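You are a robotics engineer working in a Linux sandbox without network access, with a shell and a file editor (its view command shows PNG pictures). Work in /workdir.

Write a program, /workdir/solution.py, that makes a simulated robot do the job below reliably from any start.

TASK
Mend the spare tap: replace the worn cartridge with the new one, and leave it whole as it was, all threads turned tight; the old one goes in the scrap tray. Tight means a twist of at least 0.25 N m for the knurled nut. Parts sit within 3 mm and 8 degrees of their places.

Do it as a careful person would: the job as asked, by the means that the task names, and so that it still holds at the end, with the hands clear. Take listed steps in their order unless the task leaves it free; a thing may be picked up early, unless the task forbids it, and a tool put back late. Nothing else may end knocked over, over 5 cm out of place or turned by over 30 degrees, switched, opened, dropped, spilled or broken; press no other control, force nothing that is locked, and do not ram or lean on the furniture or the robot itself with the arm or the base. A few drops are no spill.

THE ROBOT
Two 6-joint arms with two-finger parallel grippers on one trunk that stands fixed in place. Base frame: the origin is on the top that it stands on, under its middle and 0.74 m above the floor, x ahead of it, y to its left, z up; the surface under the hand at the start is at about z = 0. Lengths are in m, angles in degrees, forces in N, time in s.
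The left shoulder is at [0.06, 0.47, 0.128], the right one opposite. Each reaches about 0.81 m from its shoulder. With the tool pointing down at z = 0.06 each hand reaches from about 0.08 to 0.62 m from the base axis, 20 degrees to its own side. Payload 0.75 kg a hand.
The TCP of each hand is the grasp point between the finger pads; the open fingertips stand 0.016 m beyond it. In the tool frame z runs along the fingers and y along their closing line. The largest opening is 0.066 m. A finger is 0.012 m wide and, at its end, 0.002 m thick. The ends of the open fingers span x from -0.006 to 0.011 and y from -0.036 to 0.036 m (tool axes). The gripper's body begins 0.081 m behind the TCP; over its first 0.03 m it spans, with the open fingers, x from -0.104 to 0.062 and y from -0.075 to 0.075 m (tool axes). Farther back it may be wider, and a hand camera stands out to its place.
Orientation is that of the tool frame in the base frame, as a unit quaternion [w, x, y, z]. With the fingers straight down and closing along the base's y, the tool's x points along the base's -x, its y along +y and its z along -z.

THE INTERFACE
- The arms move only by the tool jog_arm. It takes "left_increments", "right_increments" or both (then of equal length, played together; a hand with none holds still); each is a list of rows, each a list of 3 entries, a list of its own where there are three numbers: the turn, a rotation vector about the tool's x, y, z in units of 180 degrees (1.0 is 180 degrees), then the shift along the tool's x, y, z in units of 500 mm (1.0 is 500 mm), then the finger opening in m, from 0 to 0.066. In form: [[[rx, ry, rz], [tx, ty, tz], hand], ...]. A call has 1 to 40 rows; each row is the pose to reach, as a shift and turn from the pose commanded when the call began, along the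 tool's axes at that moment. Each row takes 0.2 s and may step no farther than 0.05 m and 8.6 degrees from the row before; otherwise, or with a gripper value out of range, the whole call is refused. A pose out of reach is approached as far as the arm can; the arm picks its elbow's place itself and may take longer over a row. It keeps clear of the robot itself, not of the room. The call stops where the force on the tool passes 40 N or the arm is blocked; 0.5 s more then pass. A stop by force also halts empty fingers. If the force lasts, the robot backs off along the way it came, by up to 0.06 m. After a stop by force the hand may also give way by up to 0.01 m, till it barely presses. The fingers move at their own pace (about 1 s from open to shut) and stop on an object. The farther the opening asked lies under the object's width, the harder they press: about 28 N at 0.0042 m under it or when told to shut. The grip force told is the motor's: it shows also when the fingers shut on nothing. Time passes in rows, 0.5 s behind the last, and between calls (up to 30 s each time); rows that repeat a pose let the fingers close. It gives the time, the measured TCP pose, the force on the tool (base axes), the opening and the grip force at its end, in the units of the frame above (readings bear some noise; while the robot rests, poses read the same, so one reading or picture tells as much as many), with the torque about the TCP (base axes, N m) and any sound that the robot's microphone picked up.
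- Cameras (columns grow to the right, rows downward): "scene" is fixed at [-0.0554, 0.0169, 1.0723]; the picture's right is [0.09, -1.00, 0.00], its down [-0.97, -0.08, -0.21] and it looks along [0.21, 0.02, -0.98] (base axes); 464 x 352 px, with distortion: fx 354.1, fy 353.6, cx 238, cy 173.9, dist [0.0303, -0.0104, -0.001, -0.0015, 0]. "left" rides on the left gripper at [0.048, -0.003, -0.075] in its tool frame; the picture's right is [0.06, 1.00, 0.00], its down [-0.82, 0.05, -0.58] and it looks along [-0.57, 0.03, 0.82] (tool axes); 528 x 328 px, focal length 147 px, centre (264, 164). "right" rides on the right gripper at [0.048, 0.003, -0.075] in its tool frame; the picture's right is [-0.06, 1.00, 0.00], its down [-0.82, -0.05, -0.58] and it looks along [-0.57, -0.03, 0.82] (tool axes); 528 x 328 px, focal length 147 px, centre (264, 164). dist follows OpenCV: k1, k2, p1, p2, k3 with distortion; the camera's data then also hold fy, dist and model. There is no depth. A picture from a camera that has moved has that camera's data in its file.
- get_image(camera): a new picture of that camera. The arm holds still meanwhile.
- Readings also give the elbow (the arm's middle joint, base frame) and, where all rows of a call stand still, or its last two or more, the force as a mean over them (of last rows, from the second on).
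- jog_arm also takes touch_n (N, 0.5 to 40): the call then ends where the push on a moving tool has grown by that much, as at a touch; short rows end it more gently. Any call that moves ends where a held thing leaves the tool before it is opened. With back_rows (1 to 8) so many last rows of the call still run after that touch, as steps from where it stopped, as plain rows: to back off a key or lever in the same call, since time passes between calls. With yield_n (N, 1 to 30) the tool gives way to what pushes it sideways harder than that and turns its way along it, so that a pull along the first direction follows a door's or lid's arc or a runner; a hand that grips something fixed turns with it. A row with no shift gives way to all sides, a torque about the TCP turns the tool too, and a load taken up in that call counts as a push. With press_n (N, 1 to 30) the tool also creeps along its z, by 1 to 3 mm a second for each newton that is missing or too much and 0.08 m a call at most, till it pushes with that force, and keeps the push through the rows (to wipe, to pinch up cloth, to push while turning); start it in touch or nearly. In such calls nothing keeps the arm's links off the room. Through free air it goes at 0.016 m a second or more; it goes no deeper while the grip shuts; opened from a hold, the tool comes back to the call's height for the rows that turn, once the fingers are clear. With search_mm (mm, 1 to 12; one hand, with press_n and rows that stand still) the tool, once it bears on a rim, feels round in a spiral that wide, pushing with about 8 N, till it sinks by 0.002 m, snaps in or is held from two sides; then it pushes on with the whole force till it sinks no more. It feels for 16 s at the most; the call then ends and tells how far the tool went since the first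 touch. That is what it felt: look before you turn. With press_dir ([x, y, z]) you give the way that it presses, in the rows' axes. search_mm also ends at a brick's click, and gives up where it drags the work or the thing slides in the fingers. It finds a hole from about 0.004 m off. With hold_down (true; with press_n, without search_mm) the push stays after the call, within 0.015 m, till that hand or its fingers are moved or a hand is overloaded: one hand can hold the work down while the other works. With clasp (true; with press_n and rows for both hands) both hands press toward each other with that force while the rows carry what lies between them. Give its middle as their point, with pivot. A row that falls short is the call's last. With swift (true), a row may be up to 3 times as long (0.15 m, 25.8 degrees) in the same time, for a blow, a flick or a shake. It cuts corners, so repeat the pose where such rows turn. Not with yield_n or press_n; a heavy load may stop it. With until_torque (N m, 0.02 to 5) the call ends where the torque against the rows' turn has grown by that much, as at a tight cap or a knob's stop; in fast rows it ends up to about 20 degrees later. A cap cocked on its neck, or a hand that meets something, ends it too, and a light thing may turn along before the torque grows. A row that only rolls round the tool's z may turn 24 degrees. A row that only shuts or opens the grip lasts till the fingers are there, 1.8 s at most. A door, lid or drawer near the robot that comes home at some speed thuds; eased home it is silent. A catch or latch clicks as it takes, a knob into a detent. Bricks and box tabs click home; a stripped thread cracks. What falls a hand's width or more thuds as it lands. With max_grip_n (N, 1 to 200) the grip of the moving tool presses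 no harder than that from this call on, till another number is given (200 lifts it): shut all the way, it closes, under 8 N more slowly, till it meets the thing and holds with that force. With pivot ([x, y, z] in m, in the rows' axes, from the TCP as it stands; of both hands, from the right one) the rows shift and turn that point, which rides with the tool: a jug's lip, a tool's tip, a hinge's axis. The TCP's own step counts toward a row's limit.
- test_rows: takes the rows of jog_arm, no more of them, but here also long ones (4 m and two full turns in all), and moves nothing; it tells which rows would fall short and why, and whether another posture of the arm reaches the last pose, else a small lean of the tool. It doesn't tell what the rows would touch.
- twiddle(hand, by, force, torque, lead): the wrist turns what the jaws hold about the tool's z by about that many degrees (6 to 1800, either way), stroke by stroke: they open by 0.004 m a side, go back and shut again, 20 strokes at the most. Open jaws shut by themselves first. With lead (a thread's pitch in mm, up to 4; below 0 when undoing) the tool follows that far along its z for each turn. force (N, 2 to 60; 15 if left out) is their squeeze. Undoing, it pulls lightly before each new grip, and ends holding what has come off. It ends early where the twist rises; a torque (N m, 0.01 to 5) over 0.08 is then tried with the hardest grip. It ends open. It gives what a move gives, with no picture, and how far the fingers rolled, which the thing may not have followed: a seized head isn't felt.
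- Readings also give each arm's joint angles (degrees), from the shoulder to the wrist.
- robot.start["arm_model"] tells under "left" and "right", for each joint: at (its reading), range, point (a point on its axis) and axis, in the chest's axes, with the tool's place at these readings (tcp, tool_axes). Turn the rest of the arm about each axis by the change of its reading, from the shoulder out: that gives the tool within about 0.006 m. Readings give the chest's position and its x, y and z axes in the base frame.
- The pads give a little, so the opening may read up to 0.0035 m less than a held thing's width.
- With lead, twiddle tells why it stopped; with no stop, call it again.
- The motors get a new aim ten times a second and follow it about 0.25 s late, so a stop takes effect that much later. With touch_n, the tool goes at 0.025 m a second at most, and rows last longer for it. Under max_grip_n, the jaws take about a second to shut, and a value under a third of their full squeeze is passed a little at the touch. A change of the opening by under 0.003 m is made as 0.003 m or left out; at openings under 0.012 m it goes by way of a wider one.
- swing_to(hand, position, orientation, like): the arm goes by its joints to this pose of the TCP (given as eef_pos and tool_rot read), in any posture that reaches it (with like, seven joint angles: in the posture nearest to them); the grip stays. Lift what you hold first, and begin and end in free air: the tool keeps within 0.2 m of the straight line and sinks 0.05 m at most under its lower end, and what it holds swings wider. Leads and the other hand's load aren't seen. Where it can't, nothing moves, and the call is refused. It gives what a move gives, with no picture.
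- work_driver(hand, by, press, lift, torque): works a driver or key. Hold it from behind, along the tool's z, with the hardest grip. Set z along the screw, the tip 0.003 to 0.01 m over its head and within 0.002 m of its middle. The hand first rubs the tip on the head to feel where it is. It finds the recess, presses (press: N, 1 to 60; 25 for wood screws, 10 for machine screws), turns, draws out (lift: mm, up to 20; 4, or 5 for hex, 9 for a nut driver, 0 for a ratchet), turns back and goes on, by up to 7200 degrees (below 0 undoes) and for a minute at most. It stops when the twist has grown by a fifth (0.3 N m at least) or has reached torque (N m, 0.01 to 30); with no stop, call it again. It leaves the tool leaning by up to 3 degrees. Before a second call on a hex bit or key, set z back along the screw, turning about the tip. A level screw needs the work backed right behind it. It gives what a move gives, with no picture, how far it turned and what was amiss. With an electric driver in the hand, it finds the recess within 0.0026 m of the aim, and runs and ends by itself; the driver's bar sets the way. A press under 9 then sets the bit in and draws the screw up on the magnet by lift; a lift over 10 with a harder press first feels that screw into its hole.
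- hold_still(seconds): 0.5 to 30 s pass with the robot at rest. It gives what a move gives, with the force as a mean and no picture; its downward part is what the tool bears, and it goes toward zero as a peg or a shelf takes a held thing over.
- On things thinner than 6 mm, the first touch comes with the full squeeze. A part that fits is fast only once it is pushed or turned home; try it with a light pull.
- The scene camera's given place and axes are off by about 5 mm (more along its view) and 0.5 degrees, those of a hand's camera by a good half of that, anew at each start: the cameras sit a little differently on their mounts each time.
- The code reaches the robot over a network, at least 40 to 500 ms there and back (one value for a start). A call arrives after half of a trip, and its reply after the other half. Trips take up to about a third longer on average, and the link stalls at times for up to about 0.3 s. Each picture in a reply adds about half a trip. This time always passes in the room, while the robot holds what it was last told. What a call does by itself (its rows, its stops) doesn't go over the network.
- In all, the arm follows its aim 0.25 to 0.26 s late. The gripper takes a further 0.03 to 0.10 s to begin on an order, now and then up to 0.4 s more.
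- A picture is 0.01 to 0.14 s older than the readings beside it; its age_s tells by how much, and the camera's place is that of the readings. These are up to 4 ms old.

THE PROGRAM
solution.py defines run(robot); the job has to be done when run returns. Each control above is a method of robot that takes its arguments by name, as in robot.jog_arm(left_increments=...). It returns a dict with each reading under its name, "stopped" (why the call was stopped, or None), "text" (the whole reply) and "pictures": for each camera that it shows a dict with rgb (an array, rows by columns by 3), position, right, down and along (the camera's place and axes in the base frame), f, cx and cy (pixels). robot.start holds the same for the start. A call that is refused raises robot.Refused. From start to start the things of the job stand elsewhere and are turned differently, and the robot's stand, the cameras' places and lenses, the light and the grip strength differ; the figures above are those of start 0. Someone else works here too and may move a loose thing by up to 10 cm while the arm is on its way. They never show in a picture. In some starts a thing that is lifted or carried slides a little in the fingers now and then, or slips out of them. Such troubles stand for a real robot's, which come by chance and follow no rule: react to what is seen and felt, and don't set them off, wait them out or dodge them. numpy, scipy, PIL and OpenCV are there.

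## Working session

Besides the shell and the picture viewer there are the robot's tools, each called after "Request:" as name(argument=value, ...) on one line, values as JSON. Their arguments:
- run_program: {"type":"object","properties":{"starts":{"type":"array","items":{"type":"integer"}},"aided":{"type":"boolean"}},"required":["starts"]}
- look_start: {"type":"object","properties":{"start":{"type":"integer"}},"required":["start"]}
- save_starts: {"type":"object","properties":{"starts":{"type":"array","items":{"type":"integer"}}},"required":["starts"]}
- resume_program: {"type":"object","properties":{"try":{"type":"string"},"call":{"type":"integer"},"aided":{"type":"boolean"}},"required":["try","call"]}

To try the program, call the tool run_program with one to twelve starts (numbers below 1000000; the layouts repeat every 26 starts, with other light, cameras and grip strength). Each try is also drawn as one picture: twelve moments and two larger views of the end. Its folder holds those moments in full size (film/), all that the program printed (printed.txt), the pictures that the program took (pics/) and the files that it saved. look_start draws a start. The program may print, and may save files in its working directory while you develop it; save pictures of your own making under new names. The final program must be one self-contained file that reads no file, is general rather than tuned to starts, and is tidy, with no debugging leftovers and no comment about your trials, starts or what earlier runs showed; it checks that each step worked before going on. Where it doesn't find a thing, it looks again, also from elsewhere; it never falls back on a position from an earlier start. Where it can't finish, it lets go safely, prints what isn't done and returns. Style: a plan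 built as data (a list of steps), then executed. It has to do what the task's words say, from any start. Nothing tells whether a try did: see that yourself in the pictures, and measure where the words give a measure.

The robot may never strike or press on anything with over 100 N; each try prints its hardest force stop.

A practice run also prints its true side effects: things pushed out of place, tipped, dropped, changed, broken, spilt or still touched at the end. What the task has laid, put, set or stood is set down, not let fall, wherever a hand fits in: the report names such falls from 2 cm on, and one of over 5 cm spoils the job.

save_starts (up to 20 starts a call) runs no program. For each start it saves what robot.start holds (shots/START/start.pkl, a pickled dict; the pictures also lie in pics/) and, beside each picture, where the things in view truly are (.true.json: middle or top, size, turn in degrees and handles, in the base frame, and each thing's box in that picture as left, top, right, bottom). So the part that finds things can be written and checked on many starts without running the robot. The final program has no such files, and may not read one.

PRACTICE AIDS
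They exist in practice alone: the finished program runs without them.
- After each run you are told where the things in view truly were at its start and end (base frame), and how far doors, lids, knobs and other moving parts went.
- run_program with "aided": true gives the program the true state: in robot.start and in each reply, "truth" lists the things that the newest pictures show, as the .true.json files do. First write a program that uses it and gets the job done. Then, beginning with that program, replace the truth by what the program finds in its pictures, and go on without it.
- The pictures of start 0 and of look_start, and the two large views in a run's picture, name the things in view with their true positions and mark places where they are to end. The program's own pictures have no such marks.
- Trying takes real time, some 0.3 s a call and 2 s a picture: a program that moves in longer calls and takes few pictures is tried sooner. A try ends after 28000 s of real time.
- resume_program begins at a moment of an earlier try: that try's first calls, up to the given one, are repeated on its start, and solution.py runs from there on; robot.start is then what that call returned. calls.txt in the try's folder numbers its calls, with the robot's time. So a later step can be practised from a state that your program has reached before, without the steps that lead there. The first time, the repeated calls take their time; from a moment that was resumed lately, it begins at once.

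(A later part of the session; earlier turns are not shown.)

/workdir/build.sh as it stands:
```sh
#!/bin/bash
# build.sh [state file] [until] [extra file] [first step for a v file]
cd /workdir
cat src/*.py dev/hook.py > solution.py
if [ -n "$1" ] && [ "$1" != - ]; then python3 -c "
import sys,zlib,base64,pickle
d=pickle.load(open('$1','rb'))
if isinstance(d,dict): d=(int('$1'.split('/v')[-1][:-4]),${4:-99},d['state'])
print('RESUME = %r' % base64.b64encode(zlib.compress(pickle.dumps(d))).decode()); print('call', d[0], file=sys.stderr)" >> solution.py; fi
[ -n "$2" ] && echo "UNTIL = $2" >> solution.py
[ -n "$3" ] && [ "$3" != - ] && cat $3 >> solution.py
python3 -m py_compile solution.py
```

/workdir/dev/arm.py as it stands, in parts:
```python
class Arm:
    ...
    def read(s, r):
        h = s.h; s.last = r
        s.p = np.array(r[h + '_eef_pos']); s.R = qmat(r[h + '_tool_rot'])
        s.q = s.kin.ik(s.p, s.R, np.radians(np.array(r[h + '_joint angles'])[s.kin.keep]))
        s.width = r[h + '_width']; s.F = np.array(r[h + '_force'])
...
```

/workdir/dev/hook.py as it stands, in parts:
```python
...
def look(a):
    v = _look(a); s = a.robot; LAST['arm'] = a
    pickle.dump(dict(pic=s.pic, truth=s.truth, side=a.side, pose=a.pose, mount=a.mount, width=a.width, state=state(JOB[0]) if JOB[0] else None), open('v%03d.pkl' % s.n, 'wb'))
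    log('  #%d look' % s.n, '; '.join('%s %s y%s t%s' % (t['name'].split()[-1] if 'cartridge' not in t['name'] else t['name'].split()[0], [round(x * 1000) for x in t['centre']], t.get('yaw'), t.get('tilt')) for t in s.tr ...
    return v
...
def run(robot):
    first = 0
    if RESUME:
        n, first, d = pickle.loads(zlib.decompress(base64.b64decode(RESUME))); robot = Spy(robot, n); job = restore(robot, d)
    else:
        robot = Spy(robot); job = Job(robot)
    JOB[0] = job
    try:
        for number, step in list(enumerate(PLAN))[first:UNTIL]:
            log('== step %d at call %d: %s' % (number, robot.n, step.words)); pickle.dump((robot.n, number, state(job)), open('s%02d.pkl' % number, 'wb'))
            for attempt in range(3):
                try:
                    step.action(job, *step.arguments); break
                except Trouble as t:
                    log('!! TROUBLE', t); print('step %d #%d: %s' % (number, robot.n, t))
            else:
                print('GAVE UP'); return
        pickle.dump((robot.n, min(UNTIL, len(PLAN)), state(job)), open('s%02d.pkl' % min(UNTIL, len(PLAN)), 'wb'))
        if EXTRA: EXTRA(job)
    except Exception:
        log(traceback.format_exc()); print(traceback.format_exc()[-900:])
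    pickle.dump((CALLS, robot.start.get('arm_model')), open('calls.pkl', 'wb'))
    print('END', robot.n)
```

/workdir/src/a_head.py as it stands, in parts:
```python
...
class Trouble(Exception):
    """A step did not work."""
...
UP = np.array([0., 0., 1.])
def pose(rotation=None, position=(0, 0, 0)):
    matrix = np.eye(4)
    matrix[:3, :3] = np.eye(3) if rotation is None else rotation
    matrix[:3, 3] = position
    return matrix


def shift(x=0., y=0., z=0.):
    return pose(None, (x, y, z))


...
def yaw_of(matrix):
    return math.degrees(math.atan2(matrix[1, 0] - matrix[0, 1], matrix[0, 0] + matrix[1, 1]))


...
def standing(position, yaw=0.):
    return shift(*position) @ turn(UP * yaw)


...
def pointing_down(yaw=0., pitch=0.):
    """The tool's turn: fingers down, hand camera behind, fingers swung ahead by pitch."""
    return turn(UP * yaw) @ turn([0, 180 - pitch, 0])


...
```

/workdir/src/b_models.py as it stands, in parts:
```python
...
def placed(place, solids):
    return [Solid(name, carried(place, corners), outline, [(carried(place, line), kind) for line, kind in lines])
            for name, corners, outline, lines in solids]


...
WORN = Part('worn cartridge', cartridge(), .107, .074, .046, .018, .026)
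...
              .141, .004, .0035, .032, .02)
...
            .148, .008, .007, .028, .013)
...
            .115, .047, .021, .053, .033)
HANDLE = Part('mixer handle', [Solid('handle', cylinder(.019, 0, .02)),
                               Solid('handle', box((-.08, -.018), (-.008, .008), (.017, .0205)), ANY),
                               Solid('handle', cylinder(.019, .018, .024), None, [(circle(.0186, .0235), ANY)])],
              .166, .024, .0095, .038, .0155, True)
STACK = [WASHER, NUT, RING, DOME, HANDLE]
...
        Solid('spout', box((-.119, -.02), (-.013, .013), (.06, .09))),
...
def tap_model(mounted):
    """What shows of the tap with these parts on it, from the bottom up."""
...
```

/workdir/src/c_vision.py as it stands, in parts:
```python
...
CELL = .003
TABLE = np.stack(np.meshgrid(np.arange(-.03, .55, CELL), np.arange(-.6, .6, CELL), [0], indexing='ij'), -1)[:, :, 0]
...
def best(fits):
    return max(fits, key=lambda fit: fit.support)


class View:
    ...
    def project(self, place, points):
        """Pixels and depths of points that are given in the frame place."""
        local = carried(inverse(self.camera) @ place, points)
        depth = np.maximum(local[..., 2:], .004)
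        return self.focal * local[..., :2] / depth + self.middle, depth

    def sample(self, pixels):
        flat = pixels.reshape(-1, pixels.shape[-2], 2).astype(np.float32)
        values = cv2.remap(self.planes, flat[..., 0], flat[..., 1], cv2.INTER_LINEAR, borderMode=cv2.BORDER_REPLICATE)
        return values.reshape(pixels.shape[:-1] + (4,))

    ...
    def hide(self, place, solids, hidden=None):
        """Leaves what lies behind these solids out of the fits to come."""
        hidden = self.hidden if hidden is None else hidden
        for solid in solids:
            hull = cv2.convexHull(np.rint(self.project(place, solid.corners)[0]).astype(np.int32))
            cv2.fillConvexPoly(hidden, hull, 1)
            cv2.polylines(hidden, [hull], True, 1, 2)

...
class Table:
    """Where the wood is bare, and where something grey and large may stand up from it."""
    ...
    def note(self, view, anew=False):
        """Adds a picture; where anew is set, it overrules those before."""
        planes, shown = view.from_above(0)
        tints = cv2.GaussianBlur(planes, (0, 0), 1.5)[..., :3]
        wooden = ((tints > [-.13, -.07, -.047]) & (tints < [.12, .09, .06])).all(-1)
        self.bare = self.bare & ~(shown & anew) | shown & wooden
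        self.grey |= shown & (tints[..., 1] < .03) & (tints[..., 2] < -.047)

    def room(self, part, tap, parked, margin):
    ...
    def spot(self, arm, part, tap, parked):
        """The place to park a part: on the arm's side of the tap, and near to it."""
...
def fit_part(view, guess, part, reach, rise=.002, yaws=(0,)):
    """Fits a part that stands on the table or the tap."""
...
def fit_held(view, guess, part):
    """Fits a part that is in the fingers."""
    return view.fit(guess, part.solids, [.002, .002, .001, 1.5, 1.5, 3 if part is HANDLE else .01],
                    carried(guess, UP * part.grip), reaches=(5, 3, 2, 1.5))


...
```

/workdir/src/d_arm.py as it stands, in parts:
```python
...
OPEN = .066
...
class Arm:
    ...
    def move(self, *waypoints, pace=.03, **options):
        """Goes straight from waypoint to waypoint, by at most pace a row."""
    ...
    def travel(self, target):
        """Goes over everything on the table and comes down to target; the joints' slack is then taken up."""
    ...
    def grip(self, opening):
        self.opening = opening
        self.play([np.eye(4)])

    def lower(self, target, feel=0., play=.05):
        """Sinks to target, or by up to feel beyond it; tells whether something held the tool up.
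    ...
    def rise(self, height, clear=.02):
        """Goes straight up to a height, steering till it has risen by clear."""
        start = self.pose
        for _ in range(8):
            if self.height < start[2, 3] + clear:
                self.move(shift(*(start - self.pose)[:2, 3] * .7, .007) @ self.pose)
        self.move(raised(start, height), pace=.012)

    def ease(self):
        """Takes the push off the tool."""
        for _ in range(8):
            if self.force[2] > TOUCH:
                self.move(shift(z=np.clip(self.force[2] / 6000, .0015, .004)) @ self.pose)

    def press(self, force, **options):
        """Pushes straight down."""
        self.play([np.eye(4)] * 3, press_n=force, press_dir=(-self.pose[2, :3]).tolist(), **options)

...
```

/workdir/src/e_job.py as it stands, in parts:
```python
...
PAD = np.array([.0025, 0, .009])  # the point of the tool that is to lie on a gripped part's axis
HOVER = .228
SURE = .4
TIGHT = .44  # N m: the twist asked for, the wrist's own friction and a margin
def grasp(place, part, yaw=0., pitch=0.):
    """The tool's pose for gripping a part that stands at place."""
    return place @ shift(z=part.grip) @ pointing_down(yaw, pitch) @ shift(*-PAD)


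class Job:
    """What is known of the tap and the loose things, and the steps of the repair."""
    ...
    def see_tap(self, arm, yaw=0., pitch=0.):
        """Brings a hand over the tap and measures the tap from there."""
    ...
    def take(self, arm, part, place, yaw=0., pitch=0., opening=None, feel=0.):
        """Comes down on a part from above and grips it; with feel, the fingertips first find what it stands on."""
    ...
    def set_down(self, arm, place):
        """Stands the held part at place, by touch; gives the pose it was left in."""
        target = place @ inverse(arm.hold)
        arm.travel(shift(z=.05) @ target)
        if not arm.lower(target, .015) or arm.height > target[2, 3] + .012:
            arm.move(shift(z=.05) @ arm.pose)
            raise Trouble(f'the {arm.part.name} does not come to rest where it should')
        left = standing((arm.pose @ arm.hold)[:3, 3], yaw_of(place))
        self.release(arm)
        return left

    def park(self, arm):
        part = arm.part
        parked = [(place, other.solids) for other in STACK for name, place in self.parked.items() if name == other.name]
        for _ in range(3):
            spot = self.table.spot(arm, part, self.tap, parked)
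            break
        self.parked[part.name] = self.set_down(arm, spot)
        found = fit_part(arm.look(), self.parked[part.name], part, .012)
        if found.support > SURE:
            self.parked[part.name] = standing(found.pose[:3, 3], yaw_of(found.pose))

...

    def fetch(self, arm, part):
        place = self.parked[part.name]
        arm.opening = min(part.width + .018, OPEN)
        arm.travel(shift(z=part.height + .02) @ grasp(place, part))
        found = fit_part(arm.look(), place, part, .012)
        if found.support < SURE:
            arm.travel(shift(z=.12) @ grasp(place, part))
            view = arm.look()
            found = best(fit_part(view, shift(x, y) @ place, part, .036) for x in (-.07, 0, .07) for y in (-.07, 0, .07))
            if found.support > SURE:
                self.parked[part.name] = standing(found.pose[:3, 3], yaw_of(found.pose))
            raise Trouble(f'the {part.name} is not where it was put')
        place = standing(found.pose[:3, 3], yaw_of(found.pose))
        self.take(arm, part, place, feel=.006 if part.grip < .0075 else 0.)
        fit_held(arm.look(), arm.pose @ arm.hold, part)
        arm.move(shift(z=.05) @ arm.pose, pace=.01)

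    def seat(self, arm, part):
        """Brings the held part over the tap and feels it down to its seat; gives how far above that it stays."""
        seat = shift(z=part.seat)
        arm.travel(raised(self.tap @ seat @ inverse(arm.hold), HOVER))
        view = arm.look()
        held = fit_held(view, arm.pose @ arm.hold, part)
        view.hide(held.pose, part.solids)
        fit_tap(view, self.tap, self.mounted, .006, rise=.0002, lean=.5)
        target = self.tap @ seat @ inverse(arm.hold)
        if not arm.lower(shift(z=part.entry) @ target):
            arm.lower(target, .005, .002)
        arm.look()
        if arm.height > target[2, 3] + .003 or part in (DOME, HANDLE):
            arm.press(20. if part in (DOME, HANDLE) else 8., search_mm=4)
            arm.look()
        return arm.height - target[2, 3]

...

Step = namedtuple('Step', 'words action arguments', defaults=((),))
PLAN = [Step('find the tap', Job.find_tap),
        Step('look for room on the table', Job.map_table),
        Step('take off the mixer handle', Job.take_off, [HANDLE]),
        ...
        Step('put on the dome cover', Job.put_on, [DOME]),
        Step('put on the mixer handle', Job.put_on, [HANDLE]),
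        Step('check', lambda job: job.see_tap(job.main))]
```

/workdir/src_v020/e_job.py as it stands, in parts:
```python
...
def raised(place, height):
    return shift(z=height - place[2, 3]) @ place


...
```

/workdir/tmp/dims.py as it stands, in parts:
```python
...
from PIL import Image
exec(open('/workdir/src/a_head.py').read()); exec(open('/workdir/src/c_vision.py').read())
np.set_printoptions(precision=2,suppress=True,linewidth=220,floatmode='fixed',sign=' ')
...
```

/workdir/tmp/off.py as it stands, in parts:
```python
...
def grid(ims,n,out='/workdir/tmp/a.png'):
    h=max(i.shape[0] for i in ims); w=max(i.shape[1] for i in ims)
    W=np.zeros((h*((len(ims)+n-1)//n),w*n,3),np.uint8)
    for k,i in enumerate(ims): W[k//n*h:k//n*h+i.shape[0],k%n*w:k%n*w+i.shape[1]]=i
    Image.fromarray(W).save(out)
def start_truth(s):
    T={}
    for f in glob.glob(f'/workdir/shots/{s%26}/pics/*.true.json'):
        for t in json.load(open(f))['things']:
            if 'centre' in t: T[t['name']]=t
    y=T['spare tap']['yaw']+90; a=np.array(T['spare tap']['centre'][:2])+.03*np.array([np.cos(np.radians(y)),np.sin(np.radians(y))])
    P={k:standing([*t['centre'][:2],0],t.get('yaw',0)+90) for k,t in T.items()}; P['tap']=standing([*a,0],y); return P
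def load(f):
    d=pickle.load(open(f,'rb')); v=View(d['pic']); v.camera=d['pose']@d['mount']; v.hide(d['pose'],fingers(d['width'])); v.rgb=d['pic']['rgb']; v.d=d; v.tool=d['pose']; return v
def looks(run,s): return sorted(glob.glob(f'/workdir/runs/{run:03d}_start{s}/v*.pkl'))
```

View /workdir/tmp/a.png

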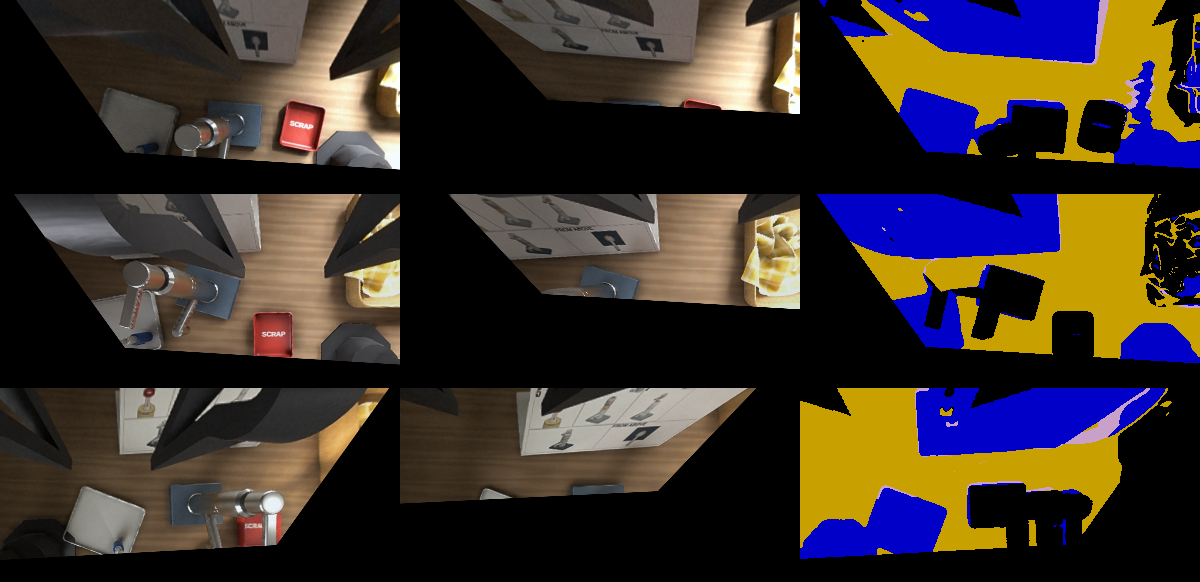

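```bash
cd /workdir && export OMP_NUM_THREADS=1 OPENBLAS_NUM_THREADS=1 && python3 - <<'E'
p='/workdir/src/c_vision.py'; t=open(p).read()
t=t.replace("""        self.bare = self.bare & ~(shown & anew) | shown & wooden
        self.grey |= shown & (tints[..., 1] < .03) & (tints[..., 2] < -.047)
""","""        coolness, _, _, light = np.moveaxis(view.sample(view.project(np.eye(4), TABLE)[0]), -1, 0)
        wooden |= (light > .9) & (coolness < -.04)  # sunlit, and paled by it
        self.bare = self.bare & ~(shown & anew) | shown & wooden
        self.grey |= shown & (tints[..., 1] < .03) & (tints[..., 2] < -.047)
""")
open(p,'w').write(t)

p='/workdir/src/e_job.py'; t=open(p).read()
t=t.replace("""        left = standing((arm.pose @ arm.hold)[:3, 3], yaw_of(place))
""","""        foot = (arm.pose @ arm.hold)[:3, 3]
        left = standing([*foot[:2], min(foot[2], arm.height - TIPS)], yaw_of(place))
""").replace("HOVER = .228\n","TIPS = .016\nHOVER = .228\n")
t=t.replace("""        found = fit_part(arm.look(), self.parked[part.name], part, .012)
""","""        found = fit_part(arm.look(), self.parked[part.name], part, .012, .0005)
""")
a=t.index("    def fetch(self"); b=t.index("    def seat(self")
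t=t[:a]+'''    def fetch(self, arm, part):
        place = self.parked[part.name]
        arm.opening = min(part.width + .018, OPEN)
        arm.travel(raised(grasp(place, part), .12))
        view = arm.look()
        found = fit_part(view, place, part, .012, .0005)
        if found.support < SURE:
            found = best(fit_part(view, shift(x, y) @ place, part, .036, .0005) for x in (-.07, 0, .07) for y in (-.07, 0, .07))
            if found.support > SURE:
                self.parked[part.name] = standing(found.pose[:3, 3], yaw_of(found.pose))
            raise Trouble(f'the {part.name} is not where it was put')
        arm.lower(raised(grasp(found.pose, part), part.height + .05), -.02)
        found = fit_part(arm.look(), found.pose, part, .006, .0005)
        if found.support < SURE:
            raise Trouble(f'the {part.name} is not where it was put')
        place = raised(standing(found.pose[:3, 3], yaw_of(found.pose)), place[2, 3])
        self.take(arm, part, place, feel=.006 if part is WASHER else 0.)
        fit_held(arm.look(), arm.pose @ arm.hold, part)
        arm.move(shift(z=.05) @ arm.pose, pace=.01)

'''.replace("arm.lower(raised(grasp(found.pose, part), part.height + .05), -.02)","arm.travel(raised(grasp(standing(found.pose[:3, 3], yaw_of(found.pose)), part), part.height + .04))")+t[b:]
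t=t.replace("""        if arm.height > target[2, 3] + .003 or part in (DOME, HANDLE):
            arm.press(20. if part in (DOME, HANDLE) else 8., search_mm=4)
""","""        if arm.height > target[2, 3] + .004:
            arm.press(8., search_mm=4)
""")
t=t.replace("""

Step = namedtuple""","""
    def snap_dome(self):
        arm = self.main
        arm.grip(.03)
        self.see_tap(arm)
        if arm.lower(self.tap @ shift(z=DOME.seat + DOME.height + TIPS) @ pointing_down() @ shift(-PAD[0]), .005):
            for force in 15, 20, 25, 30, 30:
                arm.press(force)
                if 'snap' in arm.reply['text']:
                    break
        snapped = 'snap' in arm.reply['text']
        arm.ease()
        arm.rise(HOVER)
        if not snapped:
            raise Trouble('the dome cover does not snap home')


Step = namedtuple""")
t=t.replace("""        Step('put on the mixer""","""        Step('push the dome cover home', Job.snap_dome),
        Step('put on the mixer""")
open(p,'w').write(t)
p='/workdir/src/b_models.py'; t=open(p).read()
t=t.replace(".148, .008, .007, .028, .013)",".148, .008, .008, .028, .013)")
open(p,'w').write(t)
p='/workdir/dev/hook.py'; t=open(p).read()
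t=t.replace("print('GAVE UP'); return","print('GAVE UP'); break")
open(p,'w').write(t)
E
cat > tmp/n6.py <<'E'
exec(open('/workdir/tmp/off.py').read())
ims=[]
class A: pass
for r,s in [(19,s) for s in (28,36,38,40,41,45,49,43)]+[(20,s) for s in (26,28,38,49)]:
    F=looks(r,s); T=start_truth(s); a=A(); a.outward=1 if s in (28,49) else -1; a.shoulder=np.array([.06,.47*a.outward,.128])
    t=Table()
    for f in F[:6]:
        v=load(f)
        if v.tool[1,3]*a.outward>.2 and v.tool[2,3]>.25: v.hide(T['tap'],tap_model([WORN]+STACK)); t.note(v)
    im=np.dstack([t.bare*160]*3).astype(np.uint8); im[t.grey&~t.bare]=(0,60,90); parked=[]
    for part in STACK[::-1]:
        try: P=t.spot(a,part,T['tap'],parked)
        except Trouble as e: print(s,e); continue
        parked.append((P,part.solids))
    for P,so in parked+[(T['tap'],BODY)]:
        for solid in placed(P,so): cv2.fillConvexPoly(im,cv2.convexHull(np.rint((solid.corners - TABLE[0, 0])[:, 1::-1] / CELL).astype(np.int32)),(255,0,0))
    ims.append(np.ascontiguousarray(im[::-1,::-1]))
grid(ims,3)
E
python3 tmp/n6.py; ./build.sh
```

```text
(no output)
```

View /workdir/tmp/a.png

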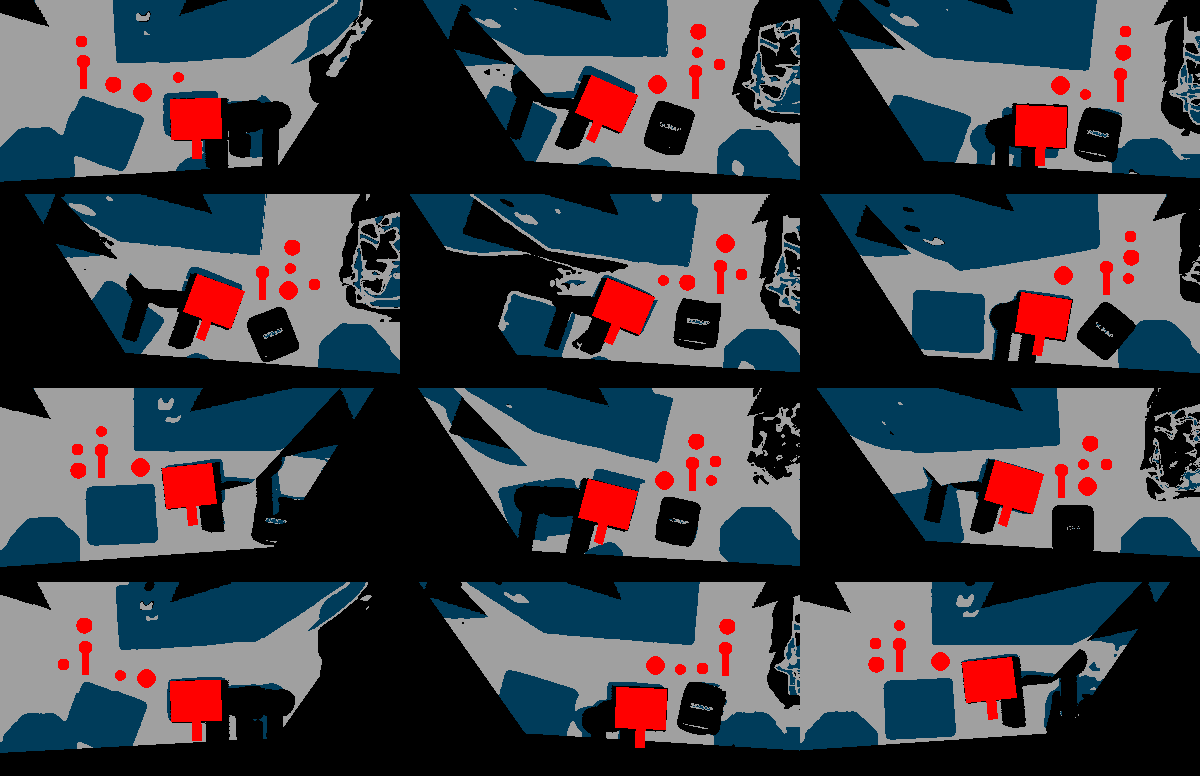

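```bash
cd /workdir; wc -l src/*.py; cat build.sh; cat src/a_head.py src/b_models.py
```

```text
   82 src/a_head.py
   98 src/b_models.py
  254 src/c_vision.py
  182 src/d_arm.py
  343 src/e_job.py
  959 total
#!/bin/bash
# build.sh [state file] [until] [extra file] [first step for a v file]
cd /workdir
cat src/*.py dev/hook.py > solution.py
if [ -n "$1" ] && [ "$1" != - ]; then python3 -c "
import sys,zlib,base64,pickle
d=pickle.load(open('$1','rb'))
if isinstance(d,dict): d=(int('$1'.split('/v')[-1][:-4]),${4:-99},d['state'])
print('RESUME = %r' % base64.b64encode(zlib.compress(pickle.dumps(d))).decode()); print('call', d[0], file=sys.stderr)" >> solution.py; fi
[ -n "$2" ] && echo "UNTIL = $2" >> solution.py
[ -n "$3" ] && [ "$3" != - ] && cat $3 >> solution.py
python3 -m py_compile solution.py
"""Mends the spare tap: takes it apart, scraps the worn cartridge, fits the new one, rebuilds it.

Lengths are in m and angles in degrees. Poses are 4 x 4 matrices in the base frame. Each thing
is located by fitting a model of its edges to a picture from the hand that works on it.
"""
import math
from collections import namedtuple

import cv2
import numpy as np
from scipy.spatial.transform import Rotation


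class Trouble(Exception):
    """A step did not work."""


# ---------------------------------------------------------------- poses

UP = np.array([0., 0., 1.])


def pose(rotation=None, position=(0, 0, 0)):
    matrix = np.eye(4)
    matrix[:3, :3] = np.eye(3) if rotation is None else rotation
    matrix[:3, 3] = position
    return matrix


def shift(x=0., y=0., z=0.):
    return pose(None, (x, y, z))


def turn(vector, about=(0, 0, 0)):
    """The turn by a rotation vector (degrees) about a point."""
    rotation = Rotation.from_rotvec(np.radians(vector)).as_matrix()
    return pose(rotation, np.asarray(about) - rotation @ about)


def inverse(matrix):
    return pose(matrix[:3, :3].T, -matrix[:3, :3].T @ matrix[:3, 3])


def carried(matrix, points):
    return np.asarray(points) @ matrix[:3, :3].T + matrix[:3, 3]


def turn_of(matrix):
    return np.degrees(Rotation.from_matrix(matrix[:3, :3]).as_rotvec())


def between(first, last, share):
    way, roll = (last - first)[:3, 3], turn_of(last @ inverse(first))
    return shift(*way * share) @ turn(roll * share, first[:3, 3]) @ first


def yaw_of(matrix):
    return math.degrees(math.atan2(matrix[1, 0] - matrix[0, 1], matrix[0, 0] + matrix[1, 1]))


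def lean_of(matrix):
    """The rotation vector that would stand a pose upright."""
    axis = np.cross(matrix[:3, 2], UP)
    return axis * math.degrees(math.atan2(np.linalg.norm(axis), matrix[2, 2])) / max(np.linalg.norm(axis), 1e-9)


def standing(position, yaw=0.):
    return shift(*position) @ turn(UP * yaw)


def raised(place, height):
    return shift(z=height - place[2, 3]) @ place


def pointing_down(yaw=0., pitch=0.):
    """The tool's turn: fingers down, hand camera behind, fingers swung ahead by pitch."""
    return turn(UP * yaw) @ turn([0, 180 - pitch, 0])


def wrapped(angle):
    return (angle + 180) % 360 - 180

# ---------------------------------------------------------------- models
# A thing's frame lies under its axis, at its foot; spout, lever and rib point along -x.
# A contrast weighs the picture's planes, inside less outside; its last entry tells if the sign counts.

ANY, BLUE, GREY = (3, 3, 3, 5, 0), (5, 0, 0, 0, 1), (3, 0, 0, -4, 1)
RED, GOLD, HOLE = (0, 5, -3, 0, 1), (0, 0, 5, 0, 1), (-3, 0, 0, 4, 1)

Solid = namedtuple('Solid', 'name corners outline lines', defaults=(None, ()))
Part = namedtuple('Part', 'name solids seat height grip width entry keyed', defaults=(False,))


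def circle(radius, height):
    angles = np.linspace(0, 2 * np.pi, 49)
    return np.column_stack([radius * np.cos(angles), radius * np.sin(angles), np.full(49, height)])


def cylinder(radius, foot, top):
    return np.vstack([circle(radius, foot), circle(radius, top)])


def box(xs, ys, zs):
    return np.array([[x, y, z] for x in xs for y in ys for z in zs], float)


def placed(place, solids):
    return [Solid(name, carried(place, corners), outline, [(carried(place, line), kind) for line, kind in lines])
            for name, corners, outline, lines in solids]


def only(solids, *names):
    """The solids of other names keep no edges: they merely hide what lies behind them."""
    return [solid if solid.name in names else Solid(solid.name, solid.corners) for solid in solids]


def fingers(opening):
    """The two fingers, in the tool frame."""
    edge = np.array([[.015, .0177, -.02], [.0076, .0021, .016], [.0076, .0003, .016],
                     [-.002, .0003, .016], [-.0162, .004, -.025]]) + [0, opening / 2, 0]
    root = box((-.023, .02), (opening / 2 + .008, opening / 2 + .03), (-.045,))
    return [Solid('finger', np.vstack([edge, root]) * [1, side, 1], None, [(edge * [1, side, 1], GREY)])
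            for side in (-1, 1)]


def cartridge(foot=0.):
    """As much of a cartridge as stands above foot."""
    pieces = [(.034, Solid('cartridge', cylinder(.015, foot, .034), ANY)),
              (.034, Solid('rib', box((-.017, -.015), (-.002, .002), (max(foot, .012), .034)), RED)),
              (.054, Solid('cartridge', cylinder(.0095, max(foot, .034), .054), ANY)),
              (.074, Solid('cartridge', box((-.0047, .0047), (-.0047, .0047), (max(foot, .054), .074)), ANY))]
    return [solid for top, solid in pieces if top > foot]


# seat: the height of its foot on the tap; grip: where the fingers take it, over its foot;
# entry: how far over its seat it meets the narrowest fit.
WORN = Part('worn cartridge', cartridge(), .107, .074, .046, .018, .026)
NEW = Part('new cartridge', cartridge(), .107, .074, .064, .009, .026, True)
WASHER = Part('thrust washer', [Solid('washer', cylinder(.0162, 0, .004), GREY, [(circle(.0105, .004), HOLE)])],
              .141, .004, .0035, .032, .02)
NUT = Part('knurled nut', [Solid('nut', cylinder(.0225, 0, .025), GOLD, [(circle(.0105, .025), ANY)])],
           .123, .025, .010, .046, .022)
LOOSE_NUT = NUT._replace(seat=.1285, entry=.0165)
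RING = Part('limiter ring', [Solid('ring', cylinder(.0144, 0, .008), RED, [(circle(.0102, .008), ANY)])],
            .148, .008, .008, .028, .013)
DOME = Part('dome cover', [Solid('dome', np.vstack([cylinder(.026, 0, .041), circle(.021, .047)]), ANY,
                                 [(circle(.026, .041), ANY), (circle(.021, .047), ANY), (circle(.011, .047), ANY)])],
            .115, .047, .021, .053, .033)
HANDLE = Part('mixer handle', [Solid('handle', cylinder(.019, 0, .02)),
                               Solid('handle', box((-.08, -.018), (-.008, .008), (.017, .0205)), ANY),
                               Solid('handle', cylinder(.019, .018, .024), None, [(circle(.0186, .0235), ANY)])],
              .166, .024, .0095, .038, .0155, True)
STACK = [WASHER, NUT, RING, DOME, HANDLE]
DROOP = turn([0, -3, 0])
PITCH = .0015

BODY = [Solid('plate', box((-.06, .06), (-.075, .075), (0, .0195)), BLUE),
        Solid('body', cylinder(.0312, .0195, .024), ANY),
        Solid('spout', box((-.119, -.02), (-.013, .013), (.06, .09))),
        Solid('body', cylinder(.026, .09, .115), None, [(circle(.026, .115), ANY)])]
NECK = Solid('body', cylinder(.0195, .115, .133), GOLD, [(circle(.0163, .133), ANY)])


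def tap_model(mounted):
    """What shows of the tap with these parts on it, from the bottom up."""
    def seated(part, solids=None):
        return placed(shift(z=part.seat), solids or part.solids)

    if not mounted:
        return BODY + [NECK]
    if DOME in mounted:
        top = seated(HANDLE, placed(DROOP, HANDLE.solids)) if HANDLE in mounted else seated(NEW, cartridge(.054))
        return BODY[:3] + seated(DOME) + top
    solids = BODY + (seated(mounted[2]) if mounted[2:] else [NECK._replace(lines=())] + seated(NEW, cartridge(.026)[:2]))
    top = mounted[-1]
    if top in (WASHER, RING):
        solids = solids + seated(top)
    return solids + seated(NEW, cartridge(top.seat + top.height - NEW.seat if mounted[1:] else .034))
```

```bash
cd /workdir; cat src/c_vision.py
```

```text
# ---------------------------------------------------------------- pictures

Fit = namedtuple('Fit', 'support pose')
CELL = .003
TABLE = np.stack(np.meshgrid(np.arange(-.03, .55, CELL), np.arange(-.6, .6, CELL), [0], indexing='ij'), -1)[:, :, 0]
MIDDLE = (TABLE[..., 0] > 0) & (TABLE[..., 0] < .4) & (abs(TABLE[..., 1]) < .45)


def best(fits):
    return max(fits, key=lambda fit: fit.support)


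class View:
    """A picture as planes of coolness, redness, yellowness and light, and its camera's pose."""

    def __init__(self, picture):
        red, green, blue = cv2.split(cv2.GaussianBlur(picture['rgb'].astype(np.float32), (0, 0), .6))
        self.planes = np.dstack([(blue - red) / (blue + red + 12), (red - green) / (red + green + 12),
                                 (green - blue) / (green + blue + 12), np.sqrt((red + green + blue) / 765)])
        axes = np.column_stack([picture['right'], picture['down'], picture['along']])
        self.camera = pose(Rotation.from_matrix(axes).as_matrix(), picture['position'])
        self.focal = picture['f']
        self.middle = np.array([picture['cx'], picture['cy']]) - .5
        self.hidden = np.zeros(red.shape, np.uint8)

    def project(self, place, points):
        """Pixels and depths of points that are given in the frame place."""
        local = carried(inverse(self.camera) @ place, points)
        depth = np.maximum(local[..., 2:], .004)
        return self.focal * local[..., :2] / depth + self.middle, depth

    def sample(self, pixels):
        flat = pixels.reshape(-1, pixels.shape[-2], 2).astype(np.float32)
        values = cv2.remap(self.planes, flat[..., 0], flat[..., 1], cv2.INTER_LINEAR, borderMode=cv2.BORDER_REPLICATE)
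        return values.reshape(pixels.shape[:-1] + (4,))

    def visible(self, pixels, hidden):
        height, width = hidden.shape
        shown = (pixels > 2).all(-1) & (pixels < [width - 3, height - 3]).all(-1)
        column, row = np.rint(pixels[shown]).astype(int).T
        shown[shown] = hidden[row, column] == 0
        return shown

    def hide(self, place, solids, hidden=None):
        """Leaves what lies behind these solids out of the fits to come."""
        hidden = self.hidden if hidden is None else hidden
        for solid in solids:
            hull = cv2.convexHull(np.rint(self.project(place, solid.corners)[0]).astype(np.int32))
            cv2.fillConvexPoly(hidden, hull, 1)
            cv2.polylines(hidden, [hull], True, 1, 2)

    def edges(self, place, solids, gap=2.):
        """Points on the model's visible edges: position, pixel, outward normal, contrast, solid's number."""
        hidden = self.hidden.copy()
        found = [(np.zeros((0, 3)), np.zeros((0, 2)), np.zeros((0, 2)), np.zeros((0, 5)), np.zeros(0, int))]
        for number, solid in reversed(list(enumerate(solids))):
            lines = list(solid.lines)
            if solid.outline:
                hull = cv2.convexHull(self.project(place, solid.corners)[0].astype(np.float32), returnPoints=False)
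                lines.append((solid.corners[np.r_[hull[:, 0], hull[0]]], solid.outline))
            for line, contrast in lines:
                start, depth = self.project(place, line)
                run = np.diff(start, axis=0)
                length = np.linalg.norm(run, axis=1) + 1e-9
                passed = np.r_[0, np.cumsum(length)]
                along = np.arange(gap / 2, min(passed[-1], 4000), gap)
                side = np.searchsorted(passed, along) - 1
                share = ((along - passed[side]) / length[side])[:, None]
                pixels = start[side] + run[side] * share
                share = share * depth[side] / (share * depth[side] + (1 - share) * depth[side + 1])
                points = line[side] * (1 - share) + line[side + 1] * share
                sense = np.sign(cv2.contourArea(start.astype(np.float32), oriented=True))
                normals = run[side][:, ::-1] * [sense, -sense] / length[side, None]
                shown = self.visible(pixels, hidden)
                found.append((points[shown], pixels[shown], normals[shown],
                              np.tile(contrast, (shown.sum(), 1)), np.full(shown.sum(), number)))
            self.hide(place, [solid], hidden)
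        return [np.concatenate(column) for column in zip(*found)]

    def strength(self, pixels, normals, contrast):
        """How much the picture looks like the wanted edge at these pixels."""
        step = (self.sample(pixels - .8 * normals) - self.sample(pixels + .8 * normals)) * contrast[..., :4]
        return np.where(contrast[..., 4], step.sum(-1), np.linalg.norm(step, axis=-1))

    def nearest_edge(self, pixels, normals, contrast, reach):
        """The distance along each normal to the likeliest edge, and that edge's weight."""
        steps = np.arange(-reach - .5, reach + .51, .25)
        values = self.strength(pixels[:, None] + normals[:, None] * steps[:, None], normals[:, None], contrast[:, None])
        middle = values[:, 2:-2]
        peaks = (middle >= values[:, 1:-3]) & (middle > values[:, 3:-1]) & (middle > 0)
        best = np.argmax(peaks * middle * np.exp(-.5 * (steps[2:-2] / reach) ** 2), 1)
        rows = np.arange(len(best))
        before, top, behind = (values[rows, best + k] for k in (0, 2, 4))
        finer = np.clip(.25 * (before - behind) / np.minimum(before - 2 * top + behind, -1e-6), -.3, .3)
        return steps[best + 2] + finer, peaks[rows, best] * np.clip(top / .4, 0, 1) ** 2

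    def slide(self, place, solids, reach):
        """Slides the model level by up to reach: its best score and pose."""
        points, _, normals, contrast, _ = self.edges(place, solids, 3.)
        if len(points) < 12:
            return Fit(0., place)
        few = slice(None, None, 1 + len(points) // 120)
        points, normals, contrast = carried(place, points[few]), normals[few], contrast[few]
        stride = self.project(np.eye(4), points)[1].mean() / self.focal
        span = np.arange(-round(reach / stride), round(reach / stride) + 1) * stride
        moves = np.stack(np.meshgrid(span, span, [0]), -1).reshape(-1, 1, 3)
        pixels = self.project(np.eye(4), points + moves)[0]
        values = np.clip(self.strength(pixels, normals, contrast) / .6, -.3, 1)
        scores = np.where(self.visible(pixels, self.hidden), values, .2).mean(1)
        return Fit(scores.max(), shift(*moves[np.argmax(scores), 0]) @ place)

    def fit(self, place, solids, spread, pivot, expected=None, reaches=(3, 2, 1.5, 1.5)):
        """Fits a pose to the edges; spread is how far it may shift and turn (about pivot) from expected."""
        def moved(change):
            return shift(*change[:3]) @ turn(change[3:], pivot) @ expected

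        expected = place if expected is None else expected
        spread = np.asarray(spread, float)
        offset = place @ inverse(expected)
        change = np.r_[carried(offset, pivot) - pivot, turn_of(offset)]
        for reach in reaches:
            points, pixels, normals, contrast, owner = self.edges(moved(change), solids)
            if len(points) < 12:
                return Fit(0., expected)
            misses, weights = self.nearest_edge(pixels, normals, contrast, reach)
            slopes = np.column_stack([((self.project(moved(change + nudge), points)[0] - pixels) * normals).sum(1)
                                      for nudge in np.diag(spread) / 1000]) * 1000
            step = np.zeros(6)
            for softness in (1., .6, .4, .3, .3):
                trust = weights / (1 + ((misses - slopes @ step) / (reach * softness)) ** 2)
                step = np.linalg.solve(slopes.T @ (slopes * trust[:, None]) + np.eye(6),
                                       slopes.T @ (trust * misses) - change / spread)
            change = change + step * spread
        agreeing = np.sqrt(weights) * (abs(misses - slopes @ step) < .8)
        self.last = pixels, normals, misses - slopes @ step, weights, owner, points
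        return Fit(agreeing.mean(), moved(change))

    def from_above(self, height):
        """The picture laid on a level plane over the table, each plane less the wood's; and where it shows."""
        pixels, depth = self.project(shift(z=height), TABLE)
        shown = self.visible(pixels, self.hidden) & (depth[..., 0] > .02)
        planes = self.sample(pixels)
        warm = shown & (planes[..., 0] < -.1) & (planes[..., 1] < .25)
        if not warm.any():
            raise Trouble('the table does not show')
        return planes - np.median(planes[warm], 0), shown

    def patch(self, tint, size, height, yaws):
        """The rectangle on the table that stands out most by its tint: its score and pose."""
        planes, shown = self.from_above(height)
        colour = np.clip(planes @ tint[:4] + tint[4], 0, 1) * shown
        fits = []
        for yaw in yaws:
            means = []
            for kernel in footprint(size, yaw), footprint(np.add(size, .04), yaw) - footprint(size, yaw):
                seen = cv2.filter2D(shown.astype(float), -1, kernel, borderType=cv2.BORDER_CONSTANT)
                means.append(cv2.filter2D(colour, -1, kernel, borderType=cv2.BORDER_CONSTANT)
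                             / np.maximum(seen, .9 * kernel.sum()))
            scores = (means[0] - means[1]) * MIDDLE
            fits.append(Fit(scores.max(), standing(TABLE[np.unravel_index(np.argmax(scores), scores.shape)], yaw)))
        return best(fits)


class Table:
    """Where the wood is bare, and where something grey and large may stand up from it."""

    def __init__(self):
        self.bare, self.grey = np.zeros((2,) + TABLE.shape[:2], bool)

    def note(self, view, anew=False):
        """Adds a picture; where anew is set, it overrules those before."""
        planes, shown = view.from_above(0)
        tints = cv2.GaussianBlur(planes, (0, 0), 1.5)[..., :3]
        wooden = ((tints > [-.13, -.07, -.047]) & (tints < [.12, .09, .06])).all(-1)
        coolness, _, _, light = np.moveaxis(view.sample(view.project(np.eye(4), TABLE)[0]), -1, 0)
        wooden |= (light > .9) & (coolness < -.04)  # sunlit, and paled by it
        self.bare = self.bare & ~(shown & anew) | shown & wooden
        self.grey |= shown & (tints[..., 1] < .03) & (tints[..., 2] < -.047)

    def room(self, part, tap, parked, margin):
        """Where the part could stand with room for the fingers and the gripper's body."""
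        free = self.bare.astype(np.uint8)
        for place, solids in [(tap, BODY)] + parked:
            for solid in placed(place, solids):
                cells = np.rint((solid.corners - TABLE[0, 0])[:, 1::-1] / CELL).astype(np.int32)
                cv2.fillConvexPoly(free, cv2.convexHull(cells), 0)
        ahead, aside = (np.add([.016, .027], part.width / 2 + margin) / CELL).astype(int)
        behind = int((.095 + margin) / CELL) if part is HANDLE else ahead
        free = cv2.erode(free, np.ones((behind + ahead, 2 * aside)), anchor=(aside, behind))
        offset = TABLE - tap[:3, 3]
        tall = (self.grey & ~self.bare & (offset[..., 0] > .08)).astype(np.uint8)
        tall = cv2.dilate(cv2.morphologyEx(tall, cv2.MORPH_OPEN, np.ones((12, 12))), np.ones((17, 63)), anchor=(31, 0))
        return (free > tall) & (np.linalg.norm(offset, axis=-1) > .135) & (offset[..., 0] > -.03)

    def spot(self, arm, part, tap, parked):
        """The place to park a part: on the arm's side of the tap, and near to it."""
        out = np.linalg.norm((TABLE - arm.shoulder)[..., :2], axis=-1)
        aside = TABLE[..., 1] * arm.outward
        handy = (out > .25) & (out < .5) & (TABLE[..., 0] < .46) & (aside < .43) & (aside > tap[1, 3] * arm.outward)
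        for margin in .008, .003:
            spots = TABLE[handy & self.room(part, tap, parked, margin)]
            if len(spots):
                return shift(*spots[np.argmin(np.linalg.norm(spots - tap[:3, 3], axis=1))])
        raise Trouble(f'there is no room for the {part.name}')


def footprint(size, yaw=0.):
    """A turned rectangle as a mask with the table's grid."""
    span = np.arange(-44, 45) * CELL
    local = carried(turn(-UP * yaw), np.stack(np.meshgrid(span, span, [0], indexing='ij'), -1)[:, :, 0])
    return (abs(local[..., :2]) <= np.divide(size, 2)).all(-1).astype(float)


def fit_tap(view, guess, mounted, reach, yaws=(0,), rise=.004, lean=4.):
    """Fits the tap: first its plate, then its top, whose offset from the plate tells its lean."""
    model = tap_model(mounted)
    plate, top = only(model, 'plate'), only(model[:3]) + model[3:]
    place = best(view.slide(guess @ turn(UP * yaw), plate, reach) for yaw in yaws).pose
    place = view.fit(place, plate, [.01, .01, rise / 4, .3, .3, 5], place[:3, 3], reaches=(4, 3, 2)).pose
    fits = []
    for raised in place, shift(z=-rise) @ place, shift(z=rise) @ place:
        aside = (view.slide(raised, top, min(reach, .016)).pose - raised)[:3, 3]
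        leaning = turn(np.degrees(np.cross(UP, aside) / .14), raised[:3, 3]) @ raised
        fits.append(view.fit(leaning, model, [.01, .01, rise / 4, lean, lean, 4], carried(place, UP * .14)))
    return best(fits)


def fit_part(view, guess, part, reach, rise=.002, yaws=(0,)):
    """Fits a part that stands on the table or the tap."""
    fits = []
    for raised in guess, shift(z=-rise) @ guess, shift(z=rise) @ guess:
        place = best(view.slide(raised @ turn(UP * yaw), part.solids, reach) for yaw in yaws).pose
        fits.append(view.fit(place, part.solids, [.005, .005, rise / 2, 1, 1, 5 if part.keyed else .01],
                             carried(place, UP * part.grip)))
    return best(fits)


def fit_held(view, guess, part):
    """Fits a part that is in the fingers."""
    return view.fit(guess, part.solids, [.002, .002, .001, 1.5, 1.5, 3 if part is HANDLE else .01],
                    carried(guess, UP * part.grip), reaches=(5, 3, 2, 1.5))


def rib_of(view, place):
    """How red the rib of a cartridge at place shows, and the cartridge's pose by it."""
    rib = np.array([[-.0165, y, z] for y in (-.001, .001) for z in np.arange(.016, .033, .002)])
    towards = place[:3, 3] - view.camera[:3, 3]
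    facing = math.degrees(math.atan2(towards[1], towards[0]))
    poses = [standing(place[:3, 3], facing + yaw) for yaw in range(-70, 71)]
    red = view.sample(np.array([view.project(option, rib)[0] for option in poses]))[..., 1].mean(1)
    red = red - np.median(red)
    weights = np.clip(red - red.max() / 2, 0, None)
    return Fit(red.max(), poses[round(np.average(np.arange(len(poses)), weights=weights + 1e-9))])
```

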